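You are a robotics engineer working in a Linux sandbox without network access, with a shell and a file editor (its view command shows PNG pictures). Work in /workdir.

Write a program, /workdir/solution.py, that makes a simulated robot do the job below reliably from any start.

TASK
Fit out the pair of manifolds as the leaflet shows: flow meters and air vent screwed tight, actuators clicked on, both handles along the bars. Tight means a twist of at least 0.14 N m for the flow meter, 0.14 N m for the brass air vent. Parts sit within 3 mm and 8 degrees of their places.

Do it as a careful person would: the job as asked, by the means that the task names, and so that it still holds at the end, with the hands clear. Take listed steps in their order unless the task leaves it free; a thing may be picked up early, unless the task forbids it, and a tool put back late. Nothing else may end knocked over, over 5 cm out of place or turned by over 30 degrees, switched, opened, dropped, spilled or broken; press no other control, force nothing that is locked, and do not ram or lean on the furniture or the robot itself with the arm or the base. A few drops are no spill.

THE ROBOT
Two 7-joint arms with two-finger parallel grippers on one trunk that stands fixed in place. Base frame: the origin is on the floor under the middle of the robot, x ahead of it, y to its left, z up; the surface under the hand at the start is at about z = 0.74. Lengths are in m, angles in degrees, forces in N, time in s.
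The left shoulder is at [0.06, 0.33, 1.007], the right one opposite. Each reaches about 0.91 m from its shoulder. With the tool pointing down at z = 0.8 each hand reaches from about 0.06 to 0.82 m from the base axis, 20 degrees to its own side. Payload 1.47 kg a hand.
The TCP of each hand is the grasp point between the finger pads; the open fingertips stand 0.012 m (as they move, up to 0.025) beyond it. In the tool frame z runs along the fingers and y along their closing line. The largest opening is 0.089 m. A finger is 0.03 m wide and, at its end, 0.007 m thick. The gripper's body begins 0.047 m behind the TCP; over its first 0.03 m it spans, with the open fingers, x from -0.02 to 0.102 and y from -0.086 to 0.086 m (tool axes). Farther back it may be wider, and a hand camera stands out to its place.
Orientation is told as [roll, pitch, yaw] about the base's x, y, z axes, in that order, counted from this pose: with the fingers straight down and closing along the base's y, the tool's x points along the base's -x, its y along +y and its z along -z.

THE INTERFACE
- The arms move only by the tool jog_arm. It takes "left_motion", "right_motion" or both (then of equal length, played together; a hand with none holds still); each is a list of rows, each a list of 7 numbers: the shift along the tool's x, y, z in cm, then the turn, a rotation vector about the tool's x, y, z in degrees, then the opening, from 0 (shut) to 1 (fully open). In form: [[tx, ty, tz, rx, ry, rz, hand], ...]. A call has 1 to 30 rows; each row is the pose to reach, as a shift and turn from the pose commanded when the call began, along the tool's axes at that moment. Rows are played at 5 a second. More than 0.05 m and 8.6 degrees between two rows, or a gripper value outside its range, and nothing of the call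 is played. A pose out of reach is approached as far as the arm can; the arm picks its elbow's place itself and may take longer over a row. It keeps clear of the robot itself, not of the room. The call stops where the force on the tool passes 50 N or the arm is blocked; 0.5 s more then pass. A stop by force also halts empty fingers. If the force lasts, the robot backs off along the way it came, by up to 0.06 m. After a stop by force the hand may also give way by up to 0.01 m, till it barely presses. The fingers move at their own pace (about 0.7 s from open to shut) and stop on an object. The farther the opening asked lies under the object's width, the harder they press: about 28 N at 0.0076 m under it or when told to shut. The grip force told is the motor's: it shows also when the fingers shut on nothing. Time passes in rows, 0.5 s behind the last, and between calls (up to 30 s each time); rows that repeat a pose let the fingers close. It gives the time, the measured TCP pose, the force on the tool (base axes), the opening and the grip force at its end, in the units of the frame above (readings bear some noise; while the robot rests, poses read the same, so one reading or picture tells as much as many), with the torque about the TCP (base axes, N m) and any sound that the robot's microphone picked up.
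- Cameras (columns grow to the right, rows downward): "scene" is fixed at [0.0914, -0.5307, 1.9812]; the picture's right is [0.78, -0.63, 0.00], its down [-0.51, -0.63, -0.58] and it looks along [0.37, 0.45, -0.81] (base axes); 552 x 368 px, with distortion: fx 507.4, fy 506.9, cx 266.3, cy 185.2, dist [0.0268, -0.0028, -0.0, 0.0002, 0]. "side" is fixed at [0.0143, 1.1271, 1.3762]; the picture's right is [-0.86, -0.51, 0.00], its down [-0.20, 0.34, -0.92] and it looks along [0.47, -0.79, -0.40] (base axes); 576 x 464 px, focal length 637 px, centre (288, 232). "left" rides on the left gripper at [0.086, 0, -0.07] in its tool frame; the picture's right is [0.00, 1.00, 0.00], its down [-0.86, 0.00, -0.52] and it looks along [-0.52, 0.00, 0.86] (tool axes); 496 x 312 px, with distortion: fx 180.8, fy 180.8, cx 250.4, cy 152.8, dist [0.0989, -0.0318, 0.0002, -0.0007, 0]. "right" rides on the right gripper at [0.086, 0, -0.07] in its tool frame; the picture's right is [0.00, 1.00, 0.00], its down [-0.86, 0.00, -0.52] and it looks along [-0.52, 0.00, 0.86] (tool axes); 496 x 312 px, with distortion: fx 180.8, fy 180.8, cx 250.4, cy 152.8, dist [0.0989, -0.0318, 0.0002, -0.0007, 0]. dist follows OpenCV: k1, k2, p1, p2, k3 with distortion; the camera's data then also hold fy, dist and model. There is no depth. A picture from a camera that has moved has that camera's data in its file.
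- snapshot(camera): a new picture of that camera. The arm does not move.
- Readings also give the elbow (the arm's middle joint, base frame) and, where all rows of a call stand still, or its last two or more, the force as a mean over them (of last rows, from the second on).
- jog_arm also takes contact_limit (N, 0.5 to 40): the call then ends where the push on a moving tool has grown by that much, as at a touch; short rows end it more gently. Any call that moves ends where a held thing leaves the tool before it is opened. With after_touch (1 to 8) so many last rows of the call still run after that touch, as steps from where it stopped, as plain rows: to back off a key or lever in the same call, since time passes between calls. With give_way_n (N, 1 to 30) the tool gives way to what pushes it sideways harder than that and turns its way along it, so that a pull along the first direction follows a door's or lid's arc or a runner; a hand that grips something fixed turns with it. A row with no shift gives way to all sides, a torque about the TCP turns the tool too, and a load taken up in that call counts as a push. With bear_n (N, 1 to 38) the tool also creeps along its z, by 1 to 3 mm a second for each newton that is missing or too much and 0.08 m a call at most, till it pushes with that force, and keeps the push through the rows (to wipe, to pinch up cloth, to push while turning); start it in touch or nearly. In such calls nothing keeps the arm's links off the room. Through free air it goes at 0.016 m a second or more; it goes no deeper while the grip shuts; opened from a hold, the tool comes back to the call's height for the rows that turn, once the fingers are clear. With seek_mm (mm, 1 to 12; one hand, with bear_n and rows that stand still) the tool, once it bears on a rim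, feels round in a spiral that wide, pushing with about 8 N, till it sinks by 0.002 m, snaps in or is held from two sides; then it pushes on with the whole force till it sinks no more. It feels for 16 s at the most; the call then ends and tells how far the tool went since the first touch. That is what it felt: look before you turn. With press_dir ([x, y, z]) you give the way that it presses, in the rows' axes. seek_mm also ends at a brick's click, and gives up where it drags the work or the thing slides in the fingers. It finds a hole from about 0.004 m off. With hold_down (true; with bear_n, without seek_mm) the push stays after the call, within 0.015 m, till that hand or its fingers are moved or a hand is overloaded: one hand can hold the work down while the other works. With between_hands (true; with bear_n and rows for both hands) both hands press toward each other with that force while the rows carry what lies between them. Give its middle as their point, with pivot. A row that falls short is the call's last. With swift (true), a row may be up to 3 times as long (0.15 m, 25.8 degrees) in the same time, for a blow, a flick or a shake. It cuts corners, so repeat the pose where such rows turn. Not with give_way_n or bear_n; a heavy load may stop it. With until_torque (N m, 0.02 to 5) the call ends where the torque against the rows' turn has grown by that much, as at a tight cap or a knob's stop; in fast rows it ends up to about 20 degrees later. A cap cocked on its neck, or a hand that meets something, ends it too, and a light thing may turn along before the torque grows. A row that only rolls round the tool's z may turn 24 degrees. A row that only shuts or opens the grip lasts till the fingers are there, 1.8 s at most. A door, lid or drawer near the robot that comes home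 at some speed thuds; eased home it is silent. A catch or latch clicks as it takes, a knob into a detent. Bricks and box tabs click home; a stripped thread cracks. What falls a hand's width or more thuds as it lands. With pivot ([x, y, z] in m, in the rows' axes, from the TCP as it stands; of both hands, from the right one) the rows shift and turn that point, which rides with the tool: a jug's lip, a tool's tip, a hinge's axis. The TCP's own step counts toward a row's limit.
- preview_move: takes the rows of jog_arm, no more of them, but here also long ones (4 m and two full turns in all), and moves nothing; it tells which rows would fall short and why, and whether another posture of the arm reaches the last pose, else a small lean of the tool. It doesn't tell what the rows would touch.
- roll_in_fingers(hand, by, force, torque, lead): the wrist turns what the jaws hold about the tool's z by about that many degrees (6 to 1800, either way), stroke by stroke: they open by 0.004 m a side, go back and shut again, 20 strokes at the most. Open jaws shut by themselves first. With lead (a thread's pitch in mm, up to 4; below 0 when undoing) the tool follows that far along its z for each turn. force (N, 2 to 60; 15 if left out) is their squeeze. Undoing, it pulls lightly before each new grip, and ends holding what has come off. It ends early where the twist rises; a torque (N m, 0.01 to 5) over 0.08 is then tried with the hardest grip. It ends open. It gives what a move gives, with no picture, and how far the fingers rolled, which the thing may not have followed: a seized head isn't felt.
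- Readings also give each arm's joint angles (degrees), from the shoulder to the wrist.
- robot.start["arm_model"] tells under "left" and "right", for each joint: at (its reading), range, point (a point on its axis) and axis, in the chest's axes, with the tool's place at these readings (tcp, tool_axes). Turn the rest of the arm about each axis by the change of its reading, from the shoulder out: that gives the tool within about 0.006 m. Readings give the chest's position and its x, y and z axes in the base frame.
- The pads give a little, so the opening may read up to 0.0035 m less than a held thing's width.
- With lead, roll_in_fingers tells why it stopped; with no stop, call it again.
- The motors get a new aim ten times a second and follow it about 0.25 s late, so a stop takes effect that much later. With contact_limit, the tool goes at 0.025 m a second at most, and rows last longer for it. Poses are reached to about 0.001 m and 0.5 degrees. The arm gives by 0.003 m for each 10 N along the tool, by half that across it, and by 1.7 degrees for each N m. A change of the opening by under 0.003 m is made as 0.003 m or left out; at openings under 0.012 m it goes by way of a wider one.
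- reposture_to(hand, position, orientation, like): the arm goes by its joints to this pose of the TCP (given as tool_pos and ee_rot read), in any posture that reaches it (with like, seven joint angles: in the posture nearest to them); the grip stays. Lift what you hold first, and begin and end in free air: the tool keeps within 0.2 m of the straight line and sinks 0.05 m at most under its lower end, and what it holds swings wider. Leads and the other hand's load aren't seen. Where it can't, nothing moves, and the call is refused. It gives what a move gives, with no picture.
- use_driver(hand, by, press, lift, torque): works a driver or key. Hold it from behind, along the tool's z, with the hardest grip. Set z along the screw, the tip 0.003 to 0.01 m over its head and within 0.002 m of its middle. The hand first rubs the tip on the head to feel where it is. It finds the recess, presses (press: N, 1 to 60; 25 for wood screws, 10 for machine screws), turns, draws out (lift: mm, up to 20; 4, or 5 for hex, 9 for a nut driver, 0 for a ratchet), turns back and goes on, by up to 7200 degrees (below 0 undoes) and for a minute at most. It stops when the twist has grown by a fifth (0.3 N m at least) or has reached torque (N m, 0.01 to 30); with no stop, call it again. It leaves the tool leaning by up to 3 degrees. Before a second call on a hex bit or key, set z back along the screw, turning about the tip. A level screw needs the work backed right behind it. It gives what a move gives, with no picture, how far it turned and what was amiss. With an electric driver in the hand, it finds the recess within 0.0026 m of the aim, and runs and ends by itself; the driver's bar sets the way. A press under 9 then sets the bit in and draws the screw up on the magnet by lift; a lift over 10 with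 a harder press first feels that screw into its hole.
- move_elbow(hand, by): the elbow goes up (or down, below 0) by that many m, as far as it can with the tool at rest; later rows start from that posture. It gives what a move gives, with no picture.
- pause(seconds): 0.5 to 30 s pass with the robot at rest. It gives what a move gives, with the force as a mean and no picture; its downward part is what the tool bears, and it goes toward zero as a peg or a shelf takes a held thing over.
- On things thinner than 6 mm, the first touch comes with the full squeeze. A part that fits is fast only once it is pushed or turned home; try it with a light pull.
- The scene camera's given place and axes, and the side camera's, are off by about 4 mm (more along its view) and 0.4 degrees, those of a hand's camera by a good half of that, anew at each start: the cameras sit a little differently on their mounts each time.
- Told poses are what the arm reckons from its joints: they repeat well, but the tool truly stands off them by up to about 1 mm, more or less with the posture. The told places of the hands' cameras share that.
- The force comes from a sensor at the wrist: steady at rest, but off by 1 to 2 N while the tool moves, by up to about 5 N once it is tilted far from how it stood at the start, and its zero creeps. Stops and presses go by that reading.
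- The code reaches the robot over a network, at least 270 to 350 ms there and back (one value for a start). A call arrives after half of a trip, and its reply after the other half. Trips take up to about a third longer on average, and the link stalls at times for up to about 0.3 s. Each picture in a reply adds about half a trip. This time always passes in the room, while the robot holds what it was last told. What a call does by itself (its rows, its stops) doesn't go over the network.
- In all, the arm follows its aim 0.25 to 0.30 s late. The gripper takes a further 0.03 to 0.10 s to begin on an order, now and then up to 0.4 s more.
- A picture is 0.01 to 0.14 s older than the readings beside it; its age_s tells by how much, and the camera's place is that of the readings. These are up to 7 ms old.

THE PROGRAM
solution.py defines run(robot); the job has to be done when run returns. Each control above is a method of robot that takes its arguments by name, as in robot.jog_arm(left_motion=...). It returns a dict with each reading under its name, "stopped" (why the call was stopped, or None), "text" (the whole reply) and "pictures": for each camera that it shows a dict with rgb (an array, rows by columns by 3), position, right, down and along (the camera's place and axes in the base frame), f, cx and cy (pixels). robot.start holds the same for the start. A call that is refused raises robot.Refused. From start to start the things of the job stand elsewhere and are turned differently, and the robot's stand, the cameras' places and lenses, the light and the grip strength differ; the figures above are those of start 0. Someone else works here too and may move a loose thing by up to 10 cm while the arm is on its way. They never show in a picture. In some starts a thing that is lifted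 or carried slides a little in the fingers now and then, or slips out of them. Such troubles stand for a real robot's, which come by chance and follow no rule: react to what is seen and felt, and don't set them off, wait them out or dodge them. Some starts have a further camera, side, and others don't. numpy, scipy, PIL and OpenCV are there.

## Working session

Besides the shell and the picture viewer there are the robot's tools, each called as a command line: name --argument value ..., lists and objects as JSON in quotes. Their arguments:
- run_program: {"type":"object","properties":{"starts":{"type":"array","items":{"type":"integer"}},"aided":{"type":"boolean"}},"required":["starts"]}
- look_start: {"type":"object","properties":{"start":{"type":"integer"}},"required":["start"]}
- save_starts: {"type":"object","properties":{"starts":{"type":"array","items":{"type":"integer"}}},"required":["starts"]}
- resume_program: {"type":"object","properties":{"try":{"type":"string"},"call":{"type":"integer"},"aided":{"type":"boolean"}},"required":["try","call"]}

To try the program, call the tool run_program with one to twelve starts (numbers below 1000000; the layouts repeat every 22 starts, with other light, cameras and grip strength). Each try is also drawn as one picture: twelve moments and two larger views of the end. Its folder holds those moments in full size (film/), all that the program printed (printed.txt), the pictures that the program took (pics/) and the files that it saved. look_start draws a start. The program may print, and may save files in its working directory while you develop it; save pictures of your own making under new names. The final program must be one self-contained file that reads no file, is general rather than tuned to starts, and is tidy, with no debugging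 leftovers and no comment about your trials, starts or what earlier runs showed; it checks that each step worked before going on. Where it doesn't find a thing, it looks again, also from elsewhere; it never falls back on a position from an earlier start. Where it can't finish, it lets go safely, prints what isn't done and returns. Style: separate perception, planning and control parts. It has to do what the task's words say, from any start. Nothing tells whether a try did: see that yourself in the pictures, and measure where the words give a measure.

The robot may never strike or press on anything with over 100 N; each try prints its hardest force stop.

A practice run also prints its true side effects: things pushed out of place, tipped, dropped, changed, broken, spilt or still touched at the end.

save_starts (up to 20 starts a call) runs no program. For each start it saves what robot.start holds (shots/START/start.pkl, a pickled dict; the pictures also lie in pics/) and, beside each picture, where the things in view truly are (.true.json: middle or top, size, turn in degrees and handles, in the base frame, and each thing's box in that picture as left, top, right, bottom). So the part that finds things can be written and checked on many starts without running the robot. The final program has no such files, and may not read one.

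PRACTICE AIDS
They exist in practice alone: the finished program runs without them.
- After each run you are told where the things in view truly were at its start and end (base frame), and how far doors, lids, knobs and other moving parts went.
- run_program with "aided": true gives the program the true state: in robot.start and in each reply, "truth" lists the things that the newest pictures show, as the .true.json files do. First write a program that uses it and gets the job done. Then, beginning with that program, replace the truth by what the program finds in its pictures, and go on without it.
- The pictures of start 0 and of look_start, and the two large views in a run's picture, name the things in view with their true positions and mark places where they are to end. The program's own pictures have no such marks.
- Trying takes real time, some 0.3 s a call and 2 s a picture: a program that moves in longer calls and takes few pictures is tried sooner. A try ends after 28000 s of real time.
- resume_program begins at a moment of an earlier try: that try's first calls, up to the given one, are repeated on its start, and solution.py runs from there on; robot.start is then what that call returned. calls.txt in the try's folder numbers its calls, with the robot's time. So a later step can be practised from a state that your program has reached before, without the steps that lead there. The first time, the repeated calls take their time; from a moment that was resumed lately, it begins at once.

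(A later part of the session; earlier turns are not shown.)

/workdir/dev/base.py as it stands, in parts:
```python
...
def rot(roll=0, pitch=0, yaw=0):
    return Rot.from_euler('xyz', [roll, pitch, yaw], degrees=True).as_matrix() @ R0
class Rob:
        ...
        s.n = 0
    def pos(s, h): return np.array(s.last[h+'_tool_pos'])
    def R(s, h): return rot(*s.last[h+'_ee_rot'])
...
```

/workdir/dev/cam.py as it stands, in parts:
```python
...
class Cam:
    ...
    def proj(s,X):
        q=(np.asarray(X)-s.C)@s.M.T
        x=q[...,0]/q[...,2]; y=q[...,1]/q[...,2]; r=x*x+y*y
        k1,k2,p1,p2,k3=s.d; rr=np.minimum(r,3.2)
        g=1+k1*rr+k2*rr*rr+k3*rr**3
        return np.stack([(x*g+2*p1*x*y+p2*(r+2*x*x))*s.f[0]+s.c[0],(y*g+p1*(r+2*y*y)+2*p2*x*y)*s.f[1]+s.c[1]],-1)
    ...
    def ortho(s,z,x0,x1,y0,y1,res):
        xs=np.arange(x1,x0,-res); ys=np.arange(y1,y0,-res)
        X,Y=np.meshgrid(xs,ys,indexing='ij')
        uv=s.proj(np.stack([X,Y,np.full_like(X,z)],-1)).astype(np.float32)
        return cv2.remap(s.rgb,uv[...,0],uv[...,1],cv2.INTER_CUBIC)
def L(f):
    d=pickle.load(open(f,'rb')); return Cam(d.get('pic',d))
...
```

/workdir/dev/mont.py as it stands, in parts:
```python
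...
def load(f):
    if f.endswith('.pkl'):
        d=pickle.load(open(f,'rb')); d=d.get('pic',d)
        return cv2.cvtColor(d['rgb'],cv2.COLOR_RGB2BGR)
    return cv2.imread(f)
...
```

View /workdir/v/a.png

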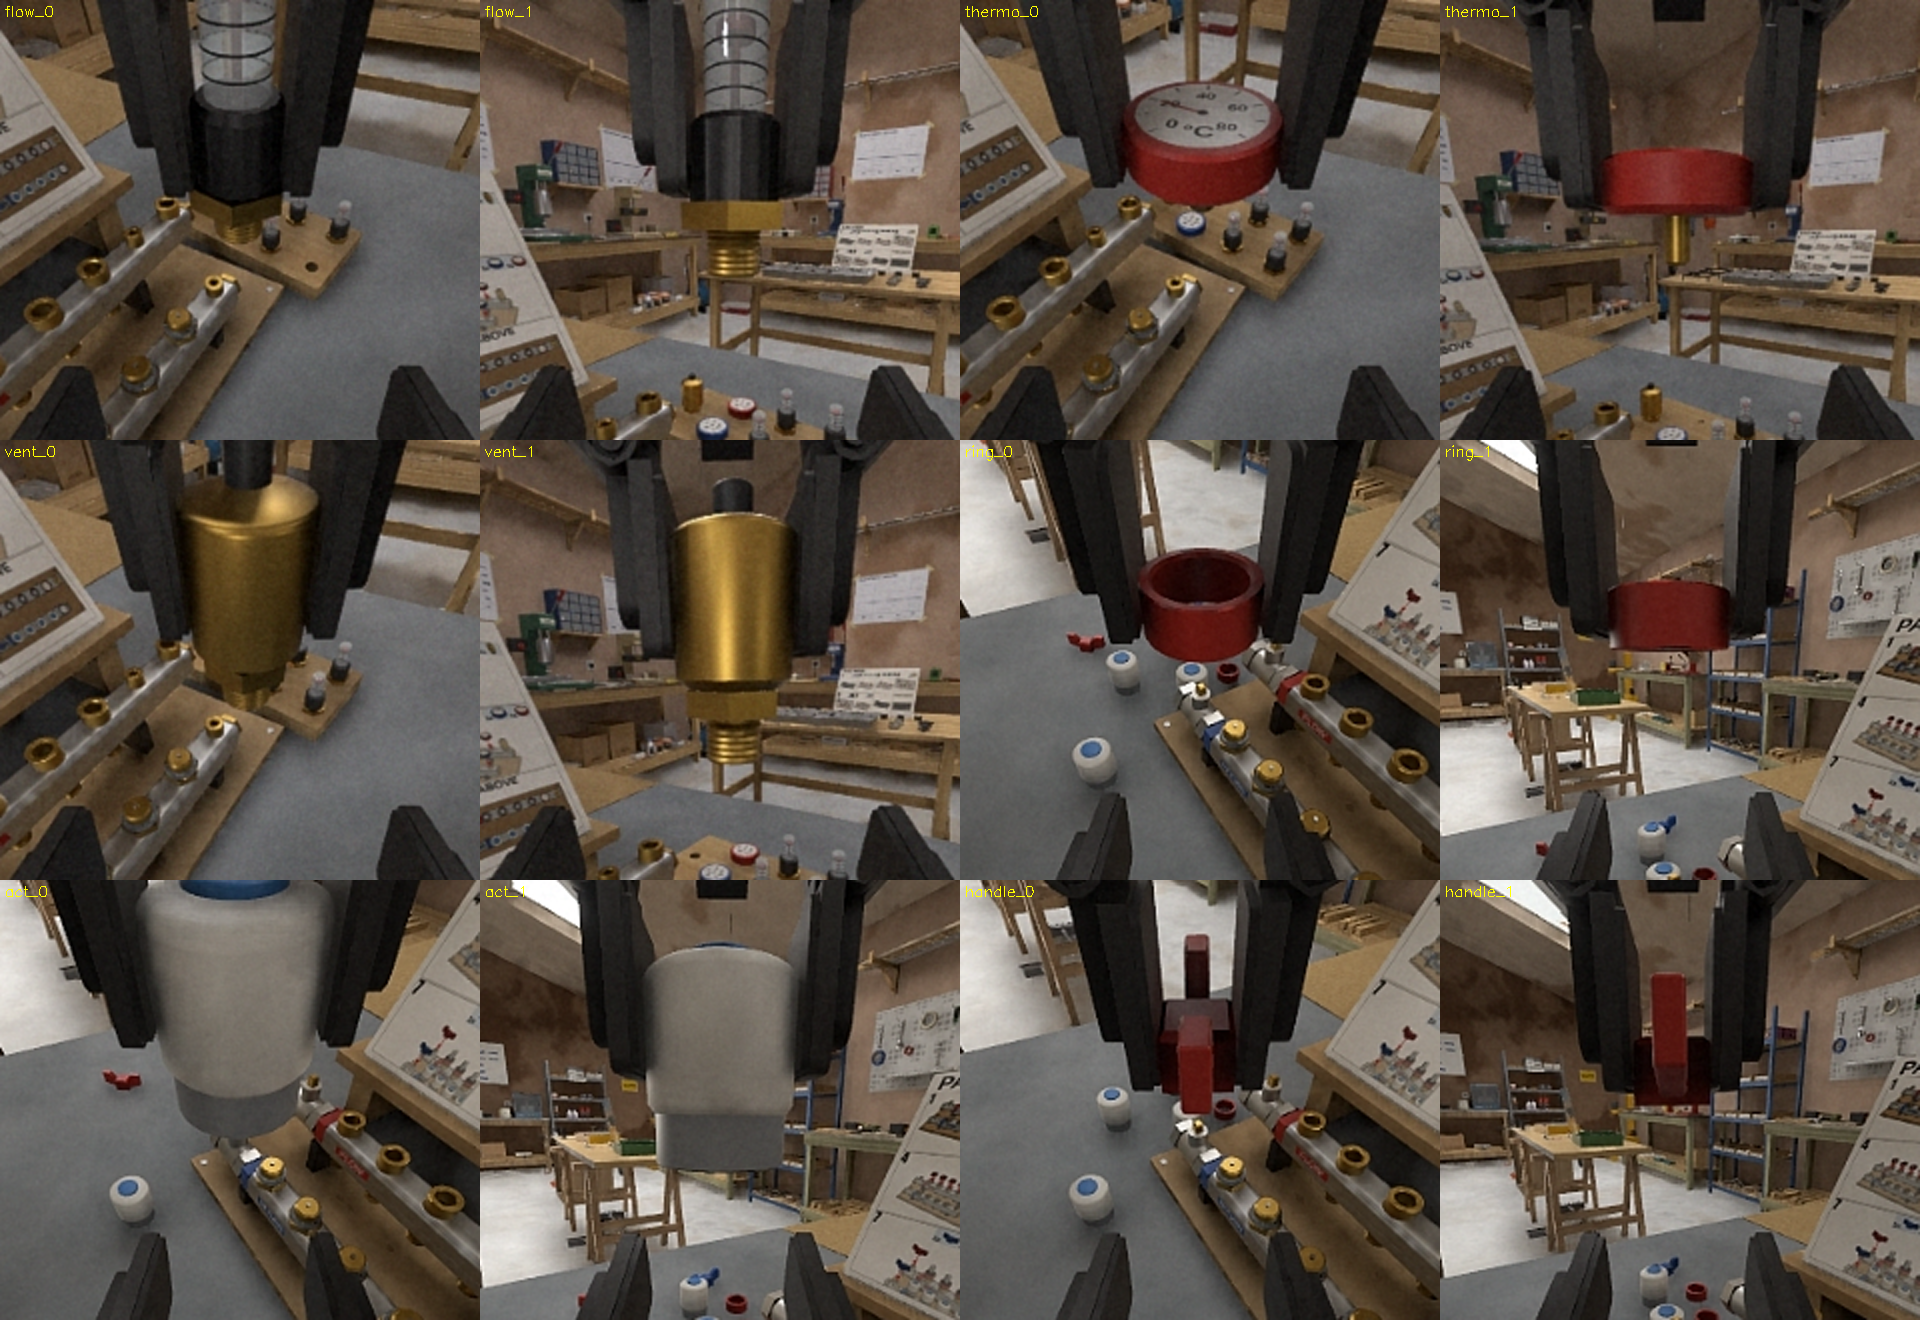

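View /workdir/v/b.png

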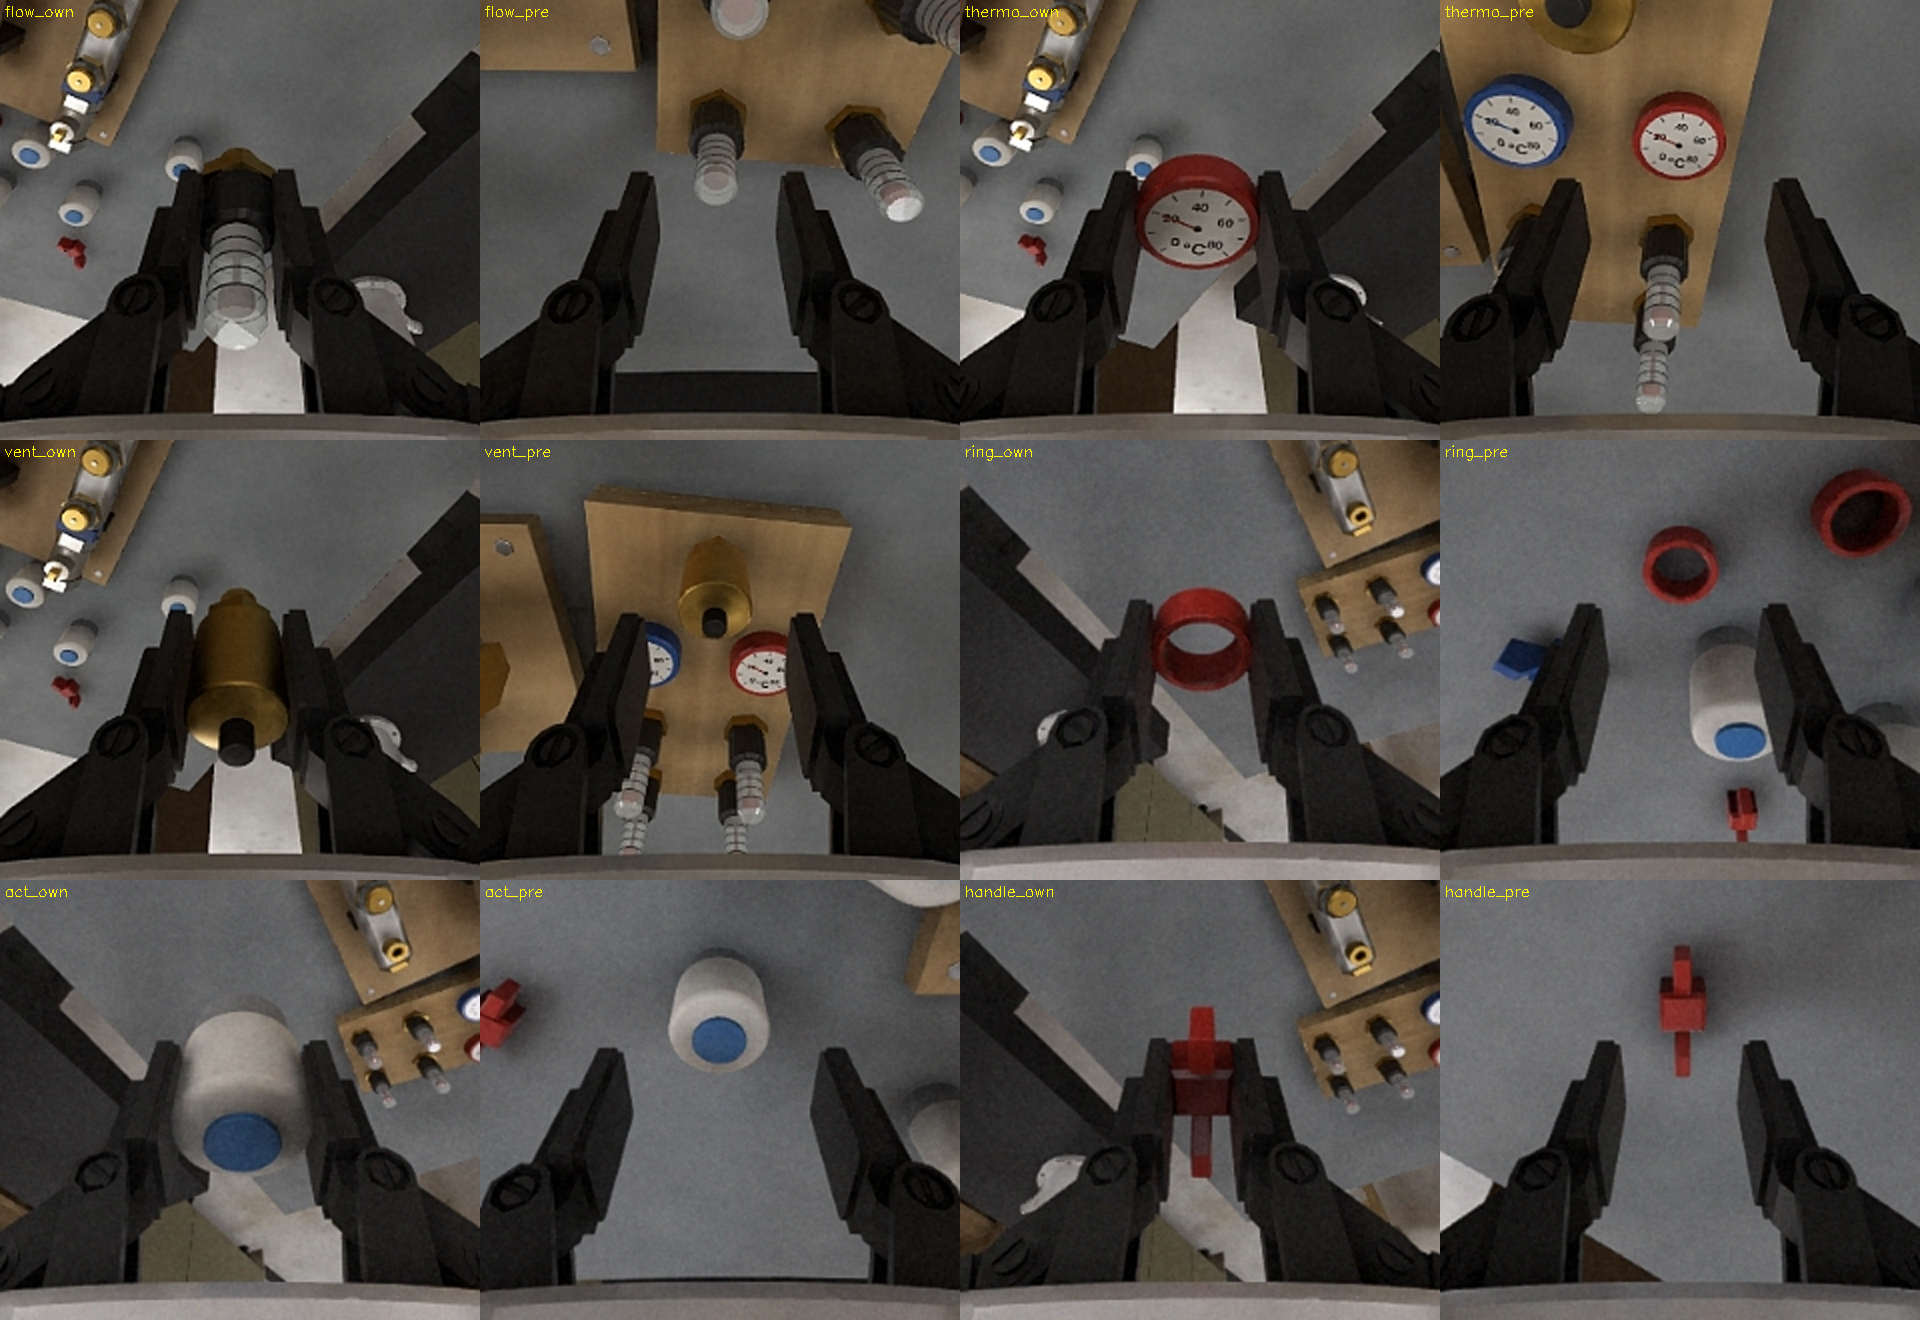

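```bash
cd /workdir; R=runs/006_start0; grep -B42 -A14 "held thing left" $R/printed.txt | grep -vE "joints allow|hardest|stops so|joint angles" | cut -c1-260; grep -n "sound\|heard" $R/printed.txt | head
cat > /tmp/t.py <<'E'
import sys; sys.path.insert(0,'dev')
from cam import *
from base import rot
R='runs/006_start0/'
ims=[]
for n,h in (('flow','right'),('thermo','right'),('vent','right'),('ring','left'),('act','left'),('handle','left')):
    d=pickle.load(open(R+n+'_1.pkl','rb')); c=Cam(d['pic'])
    P=np.array(d['read'][h+'_tool_pos']); T=rot(*d['read'][h+'_ee_rot'])
    res=0.00015
    ys=np.arange(-0.03,0.03,res); zs=np.arange(-0.05,0.06,res)
    Z,Y=np.meshgrid(zs,ys,indexing='ij')
    X=P+Y[...,None]*T[:,1]+Z[...,None]*T[:,2]
    uv=c.proj(X).astype(np.float32)
    im=cv2.remap(c.rgb,uv[...,0],uv[...,1],cv2.INTER_CUBIC)
    im=(255*(im/255.)**0.7).astype(np.uint8)[...,::-1].copy()
    for z in range(-50,60,5):
        r=int((z/1000+0.05)/res); cv2.line(im,(0,r),(400 if z%10==0 else 30,r),(0,255,255),1) if z%10 else (cv2.line(im,(0,r),(60,r),(0,255,255),1),cv2.line(im,(340,r),(400,r),(0,255,255),1)); cv2.putText(im,str(z),(0,r-2),0,0.4,(0,255,0),1)
    ims.append(im); print(n,T.T@(c.C-P))
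cv2.imwrite('v/a.png',np.hstack([ims[i] for i in (0,1,2,3,4)]))
E
python3 /tmp/t.py
```

```text
>> jog_arm {'left_motion': (9, [-6.014, 32.972, -8.074, -0.339, 0.167, -60.1, 0.0])} real 2.1 []
    time: 281.0
    left_tool_pos: [0.5007, 0.0013, 1.0813]
    left_ee_rot: [0.2, -0.2, -120.1]
    left_ft_force: [0.2, 0.4, -0.3]
    left_wrist_torque: [-0.03, 0.0, 0.0]
    left_opening: 0.0411
    left_grasp_force: 28.2
>> jog_arm {'right_motion': (7, [-0.445, -0.06, 6.01, 0.11, 45.0, -0.03, 0.541])} real 2.4 []
    time: 290.3
    right_tool_pos: [0.4946, -0.0096, 0.986]
    right_ee_rot: [178.8, 70.6, 58.6]
    right_ft_force: [1.1, 0.1, 0.7]
    right_wrist_torque: [-0.09, 0.0, 0.13]
    right_opening: 0.0476
    right_grasp_force: 0.0
    the right forearm leant on something, up to 176 N
    stopped in row 7 (right hand): the arm was blocked (forearm on something outside); the commanded pose is now the measured one
>> jog_arm {'left_motion': (4, [0.055, -0.093, 13.068, 0.1, 0.2, -0.1, 0.0])} real 1.2 []
    time: 300.8
    left_tool_pos: [0.5614, 0.3299, 0.8191]
    left_ee_rot: [0.0, 0.2, -180.0]
    left_ft_force: [-0.2, -0.1, 0.1]
    left_wrist_torque: [0.02, -0.02, 0.01]
    left_opening: 0.0
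    left_grasp_force: 22.4
    heard: thud
    stopped in row 4 (left hand): the held thing left the tool; the commanded pose is now the measured one
>> jog_arm {'left_motion': (7, [-0.051, -0.01, 3.049, -0.0, -0.2, 0.0, 0.0]), 'contact_limit': 6} real 1.1 []
    time: 302.3
    left_tool_pos: [0.5617, 0.3302, 0.8163]
    left_ee_rot: [0.0, 0.3, -180.0]
    left_ft_force: [0.4, -0.1, 0.7]
    left_wrist_torque: [0.01, 0.03, 0.0]
    left_opening: 0.0
    left_grasp_force: 22.2
    stopped in row 3 (left hand): the force on the tool changed by as much as was asked; the commanded pose now lies on the row's line, as far along as the tool got
>> jog_arm {'left_motion': (5, [0.0, 0.0, 0.0, 0.0, 0.0, 0.0, 0.0])} real 1.7 []
308:    heard: thud
flow [-0.10543388 -0.00100879  0.03141974]
thermo [-0.10593949  0.00361047  0.02915147]
vent [-0.10472739 -0.00141256  0.02709758]
ring [-0.10519626  0.00124172  0.0347535 ]
act [-1.06871163e-01  6.74862037e-05  3.61000000e-02]
handle [-0.10421436  0.00114435  0.03052931]
```

View /workdir/v/a.png

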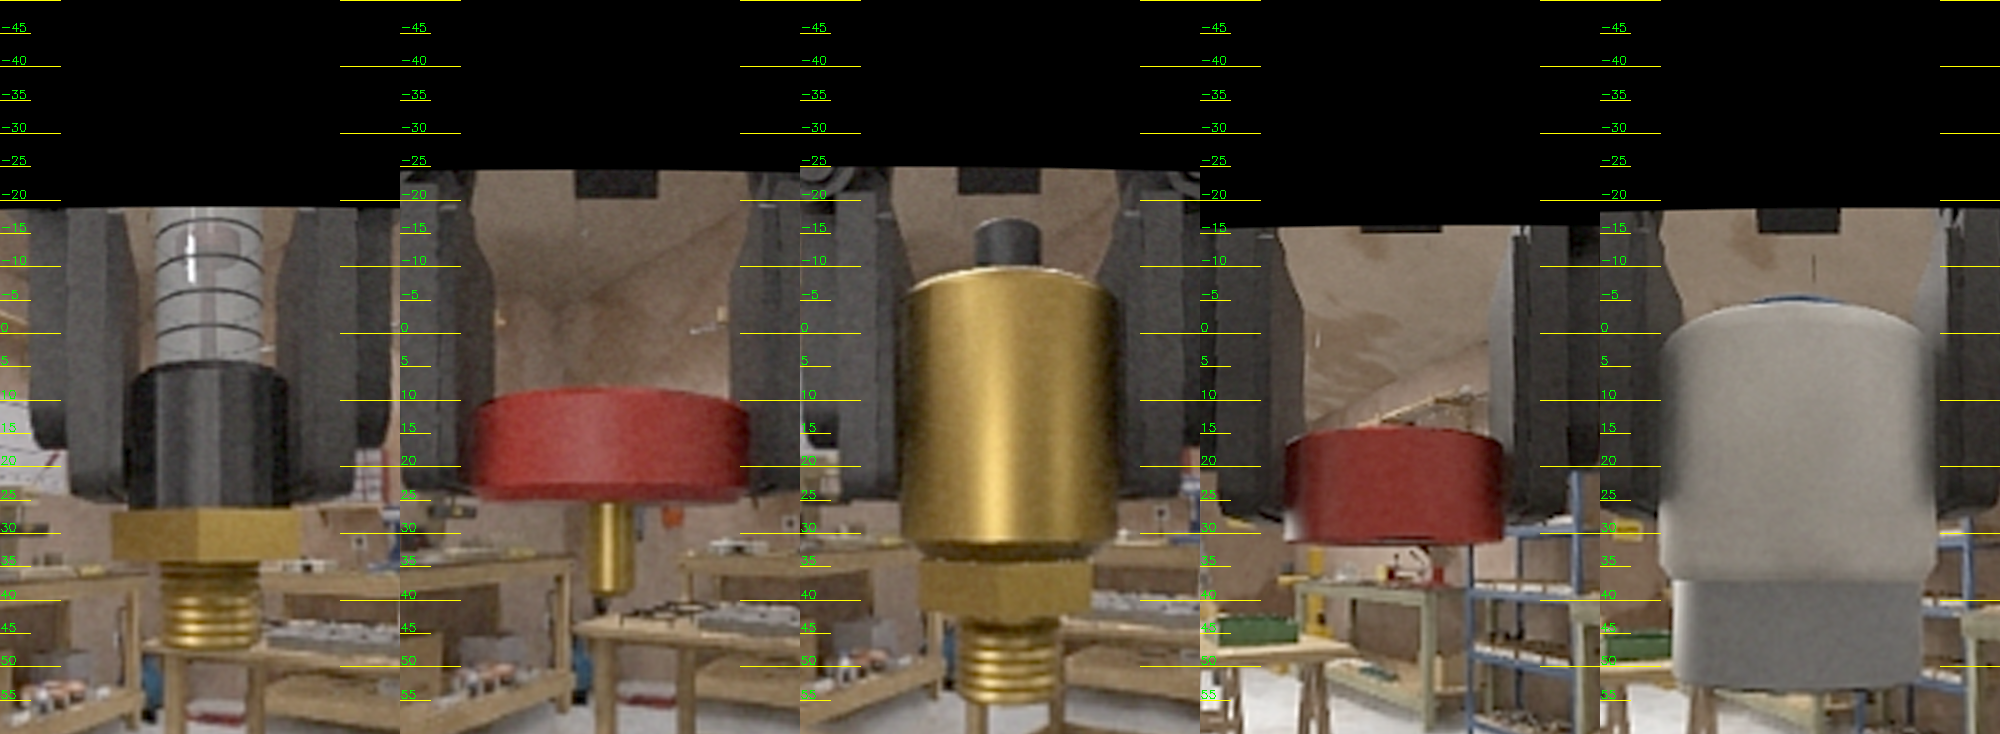

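```bash
cd /workdir; R=runs/006_start0; python3 dev/mont.py v/b.png $R/left_m{0,1,2,3,6,7}.pkl -c 3 -s 1.3
cat > /tmp/t.py <<'E'
import sys; sys.path.insert(0,'dev')
from cam import *
R='runs/006_start0/'
ims=[]
for n,z,x0 in (('left_m4',0.846,0.675),('left_m5',0.846,0.675),('right_m4',0.846,0.675),('left_m6',0.832,0.575),('left_m7',0.832,0.575),('right_m6',0.82,0.575)):
    c=L(R+n+'.pkl')
    im=c.ortho(z,x0,x0+0.05,-0.24,0.22,0.00025)
    im=(255*(im/255.)**0.7).astype(np.uint8)[...,::-1].copy()
    for y in range(-240,220,20):
        u=int((0.22-y/1000)/0.00025); cv2.line(im,(u,0),(u,10),(0,255,255),1); cv2.putText(im,str(y),(u,20),0,0.4,(0,255,0),1)
    ims.append(im)
cv2.imwrite('v/a.png',np.vstack(ims))
E
python3 /tmp/t.py
```

```text
(no output)
```

View /workdir/v/a.png

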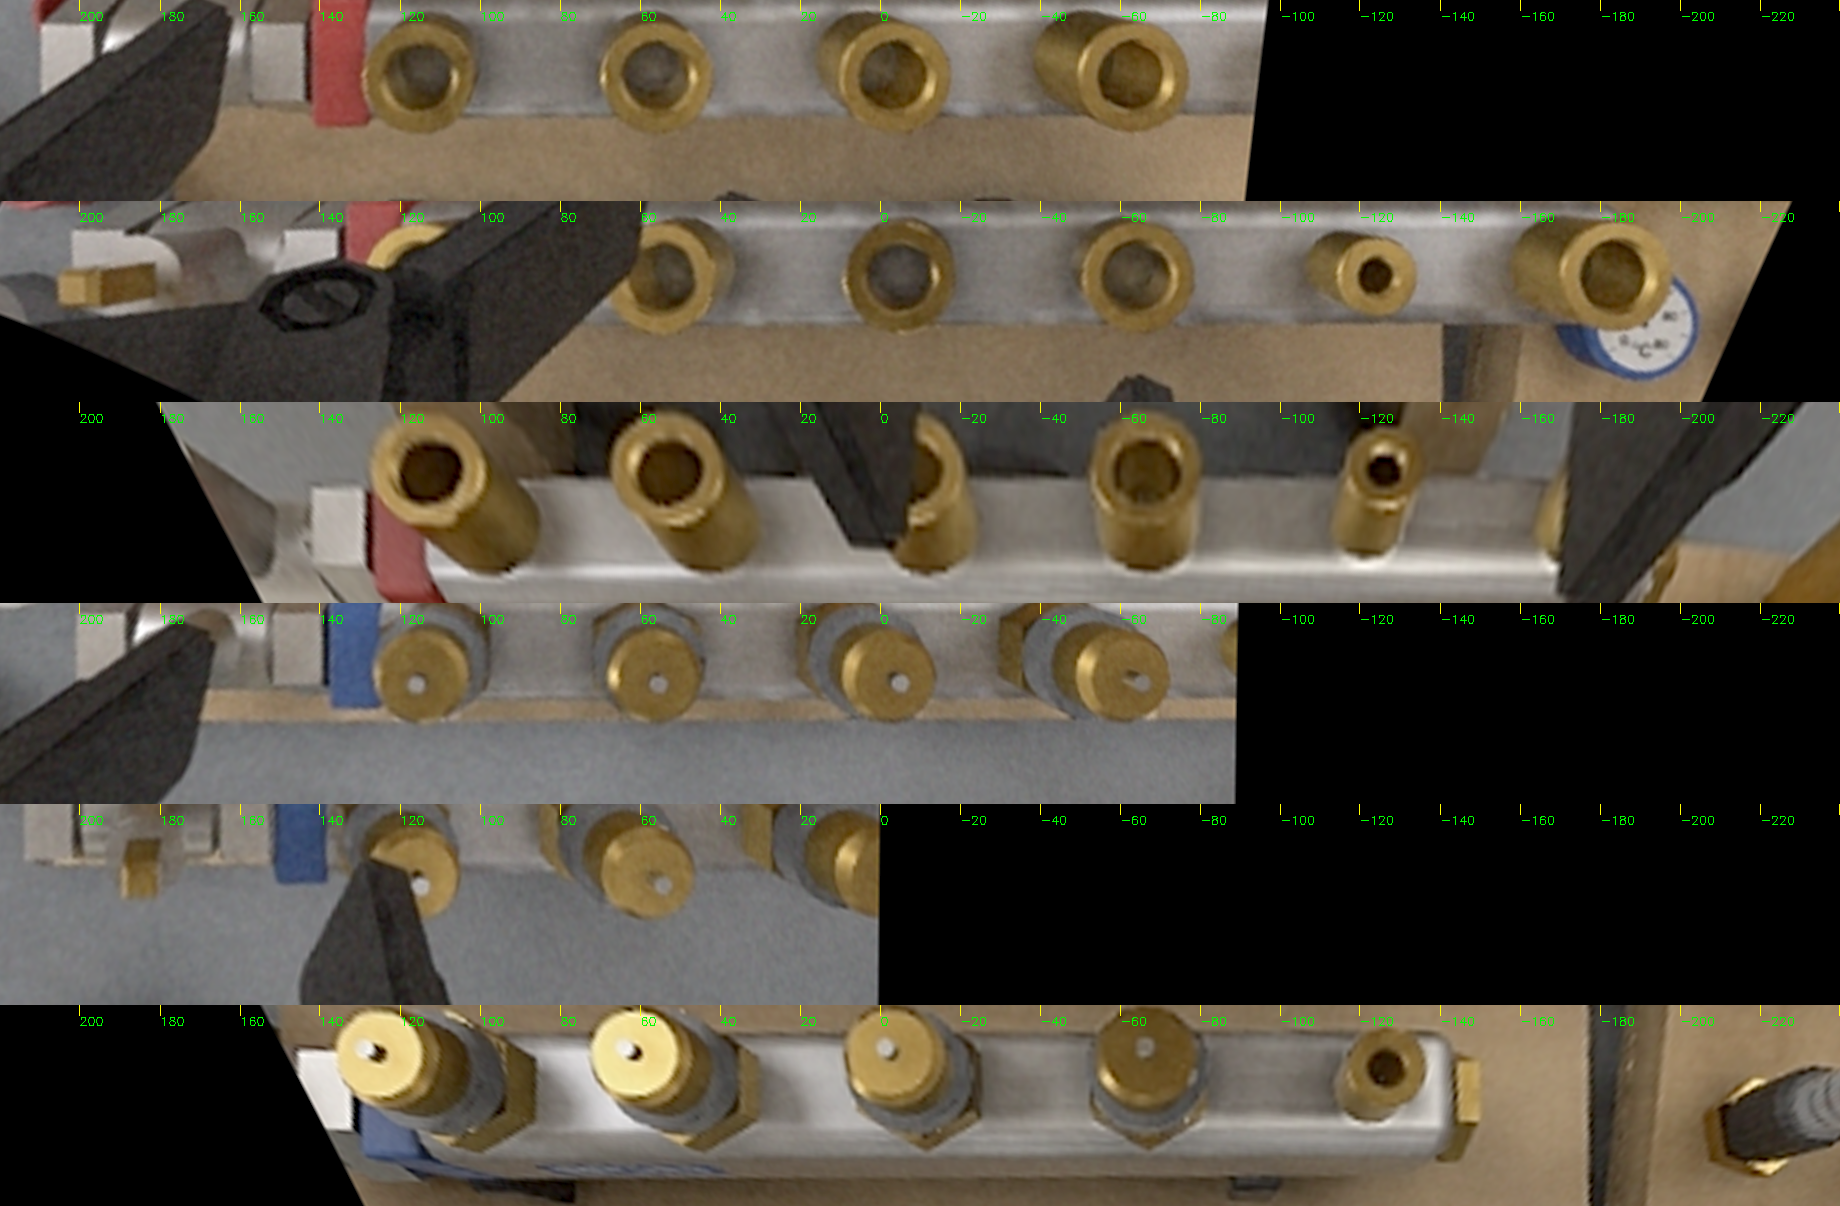

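View /workdir/v/b.png

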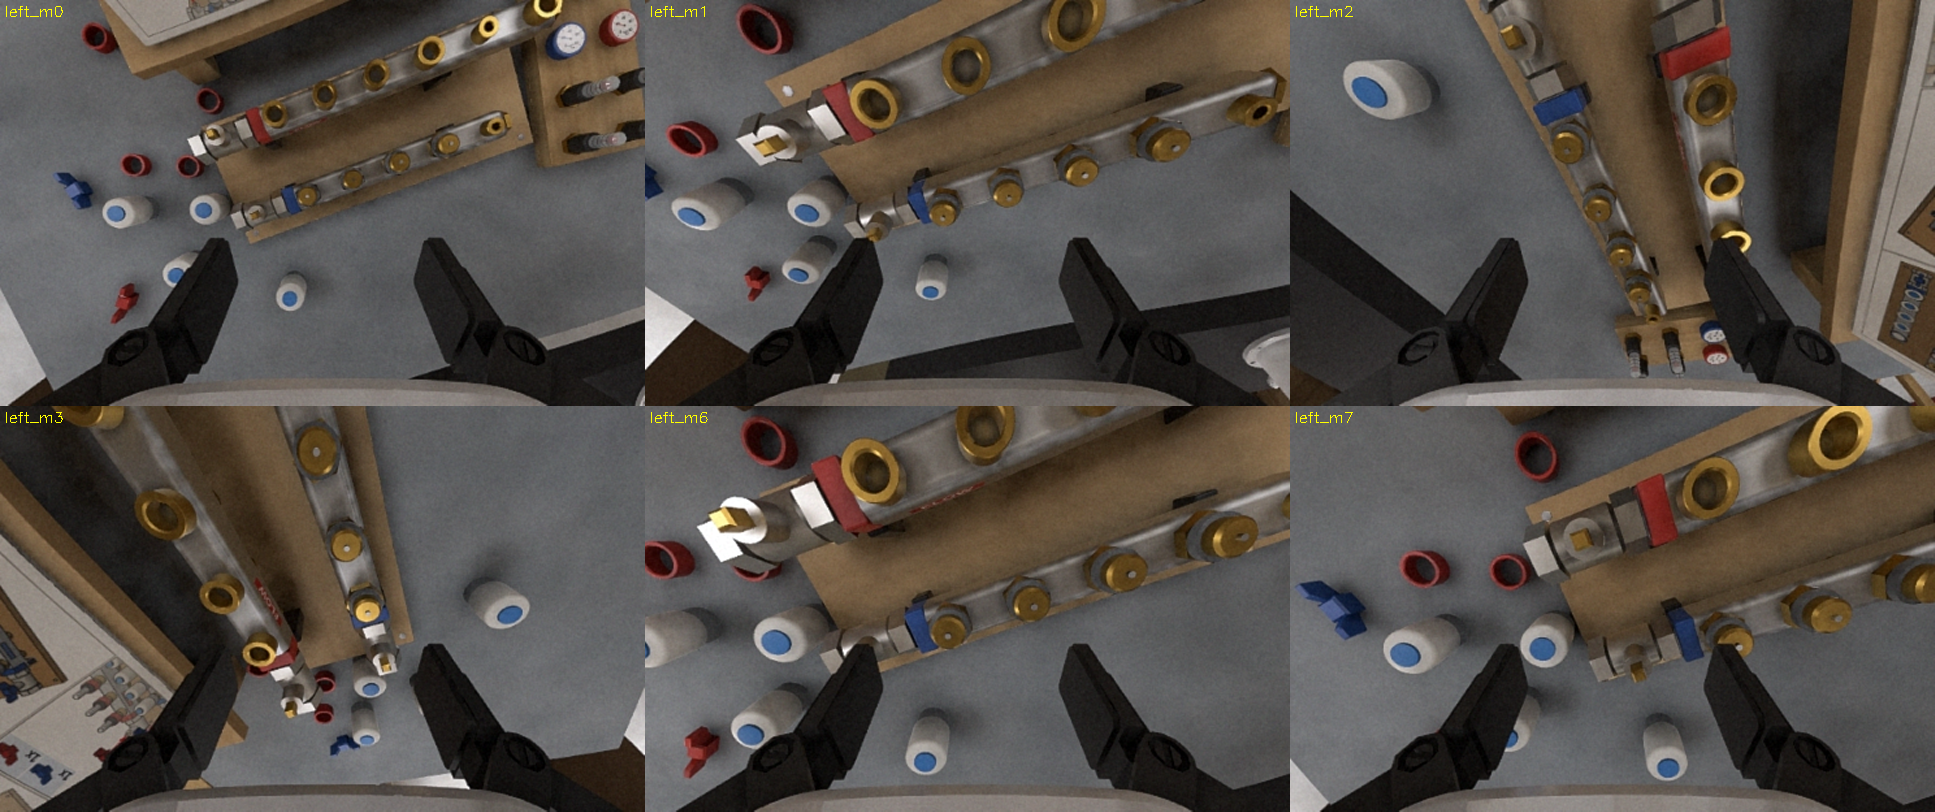

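```bash
cd /workdir; python3 - <<'E'
import pickle
for h in ('right','left'):
  for k in range(8):
    d=pickle.load(open(f'runs/006_start0/{h}_m{k}.pkl','rb'))['read']
    print(h,k,d[h+'_tool_pos'],d[h+'_ee_rot'],d[h+'_joint angles'])
E
grep -n "" runs/006_start0/calls.txt | sed -n 1,22p | tr '\n' ' '; python3 dev/mont.py v/b.png runs/006_start0/right_m{0,1,2,3,4,5}.pkl -c 3 -s 1.0
```

```text
right 0 [0.5808, -0.1012, 1.02] [-0.2, 24.9, -160.1] [3.9, 0.7, 20.3, 116.5, -3.0, 38.0, 6.2]
right 1 [0.6298, -0.0792, 0.9308] [0.0, 0.1, -160.0] [10.3, 33.0, 18.7, 79.2, -10.8, 69.5, 9.9]
right 2 [0.6304, -0.0803, 0.9301] [0.1, 0.1, 109.8] [21.7, 32.0, 2.8, 79.0, -1.6, 69.1, 94.8]
right 3 [0.6292, -0.0782, 0.9287] [-0.1, 0.3, -5.2] [64.6, 85.7, -112.0, 73.8, 91.9, 112.5, 175.5]
right 4 [0.6293, -0.0797, 0.9291] [-0.1, 0.2, -5.2] [64.6, 85.6, -111.8, 73.9, 91.7, 112.4, 175.3]
right 5 [0.6292, -0.0797, 0.929] [-0.1, 0.2, -5.2] [64.6, 85.6, -111.8, 73.9, 91.7, 112.4, 175.3]
right 6 [0.6292, -0.0797, 0.929] [-0.1, 0.2, -5.2] [64.6, 85.6, -111.8, 73.9, 91.7, 112.4, 175.3]
right 7 [0.6292, -0.0797, 0.929] [-0.1, 0.2, -5.2] [64.6, 85.6, -111.8, 73.9, 91.7, 112.4, 175.3]
left 0 [0.5791, 0.1004, 1.02] [-0.1, 25.1, 159.9] [4.1, 0.4, 20.4, 116.9, -3.4, 37.8, 6.6]
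left 1 [0.6301, 0.0797, 0.9305] [-0.1, -0.1, 160.0] [10.3, 33.2, 18.7, 78.8, -10.9, 69.8, 9.9]
left 2 [0.6294, 0.0787, 0.9293] [0.0, 0.0, -110.1] [21.6, 31.8, 3.0, 79.6, -1.7, 68.6, 94.6]
left 3 [0.6302, 0.08, 0.9299] [0.1, 0.0, 69.8] [-0.2, 36.2, 33.9, 78.6, -20.3, 71.4, -75.1]
left 4 [0.6998, 0.1009, 0.8998] [0.4, 20.0, 160.2] [7.5, 31.8, 14.5, 92.5, -11.4, 36.9, 6.8]
left 5 [0.7007, -0.0003, 0.9] [-0.2, 30.0, 154.9] [15.7, 35.8, 13.9, 91.1, -19.4, 24.9, 15.3]
left 6 [0.5997, 0.1008, 0.8906] [0.0, 14.9, 160.1] [6.9, 18.2, 17.3, 112.5, -10.5, 35.5, 10.6]
left 7 [0.6404, 0.1885, 0.8897] [0.1, 14.8, 160.0] [-1.8, 20.2, 16.2, 109.8, -6.0, 36.2, -2.9]
1:1 3.3 s reposture_to 2:2 6.9 s reposture_to 3:3 10.5 s jog_arm 4:4 10.8 s snapshot 5:5 13.5 s jog_arm 6:6 13.9 s snapshot 7:7 17.6 s jog_arm 8:8 18.0 s snapshot 9:9 22.6 s jog_arm 10:10 23.0 s snapshot 11:11 24.2 s jog_arm 12:12 24.5 s snapshot 13:13 25.8 s jog_arm 14:14 26.1 s snapshot 15:15 27.4 s jog_arm 16:16 27.8 s snapshot 17:17 29.0 s jog_arm 18:18 29.3 s snapshot 19:19 31.9 s jog_arm 20:20 37.0 s reposture_to 21:21 40.5 s jog_arm 22:22 40.8 s snapshot 
```

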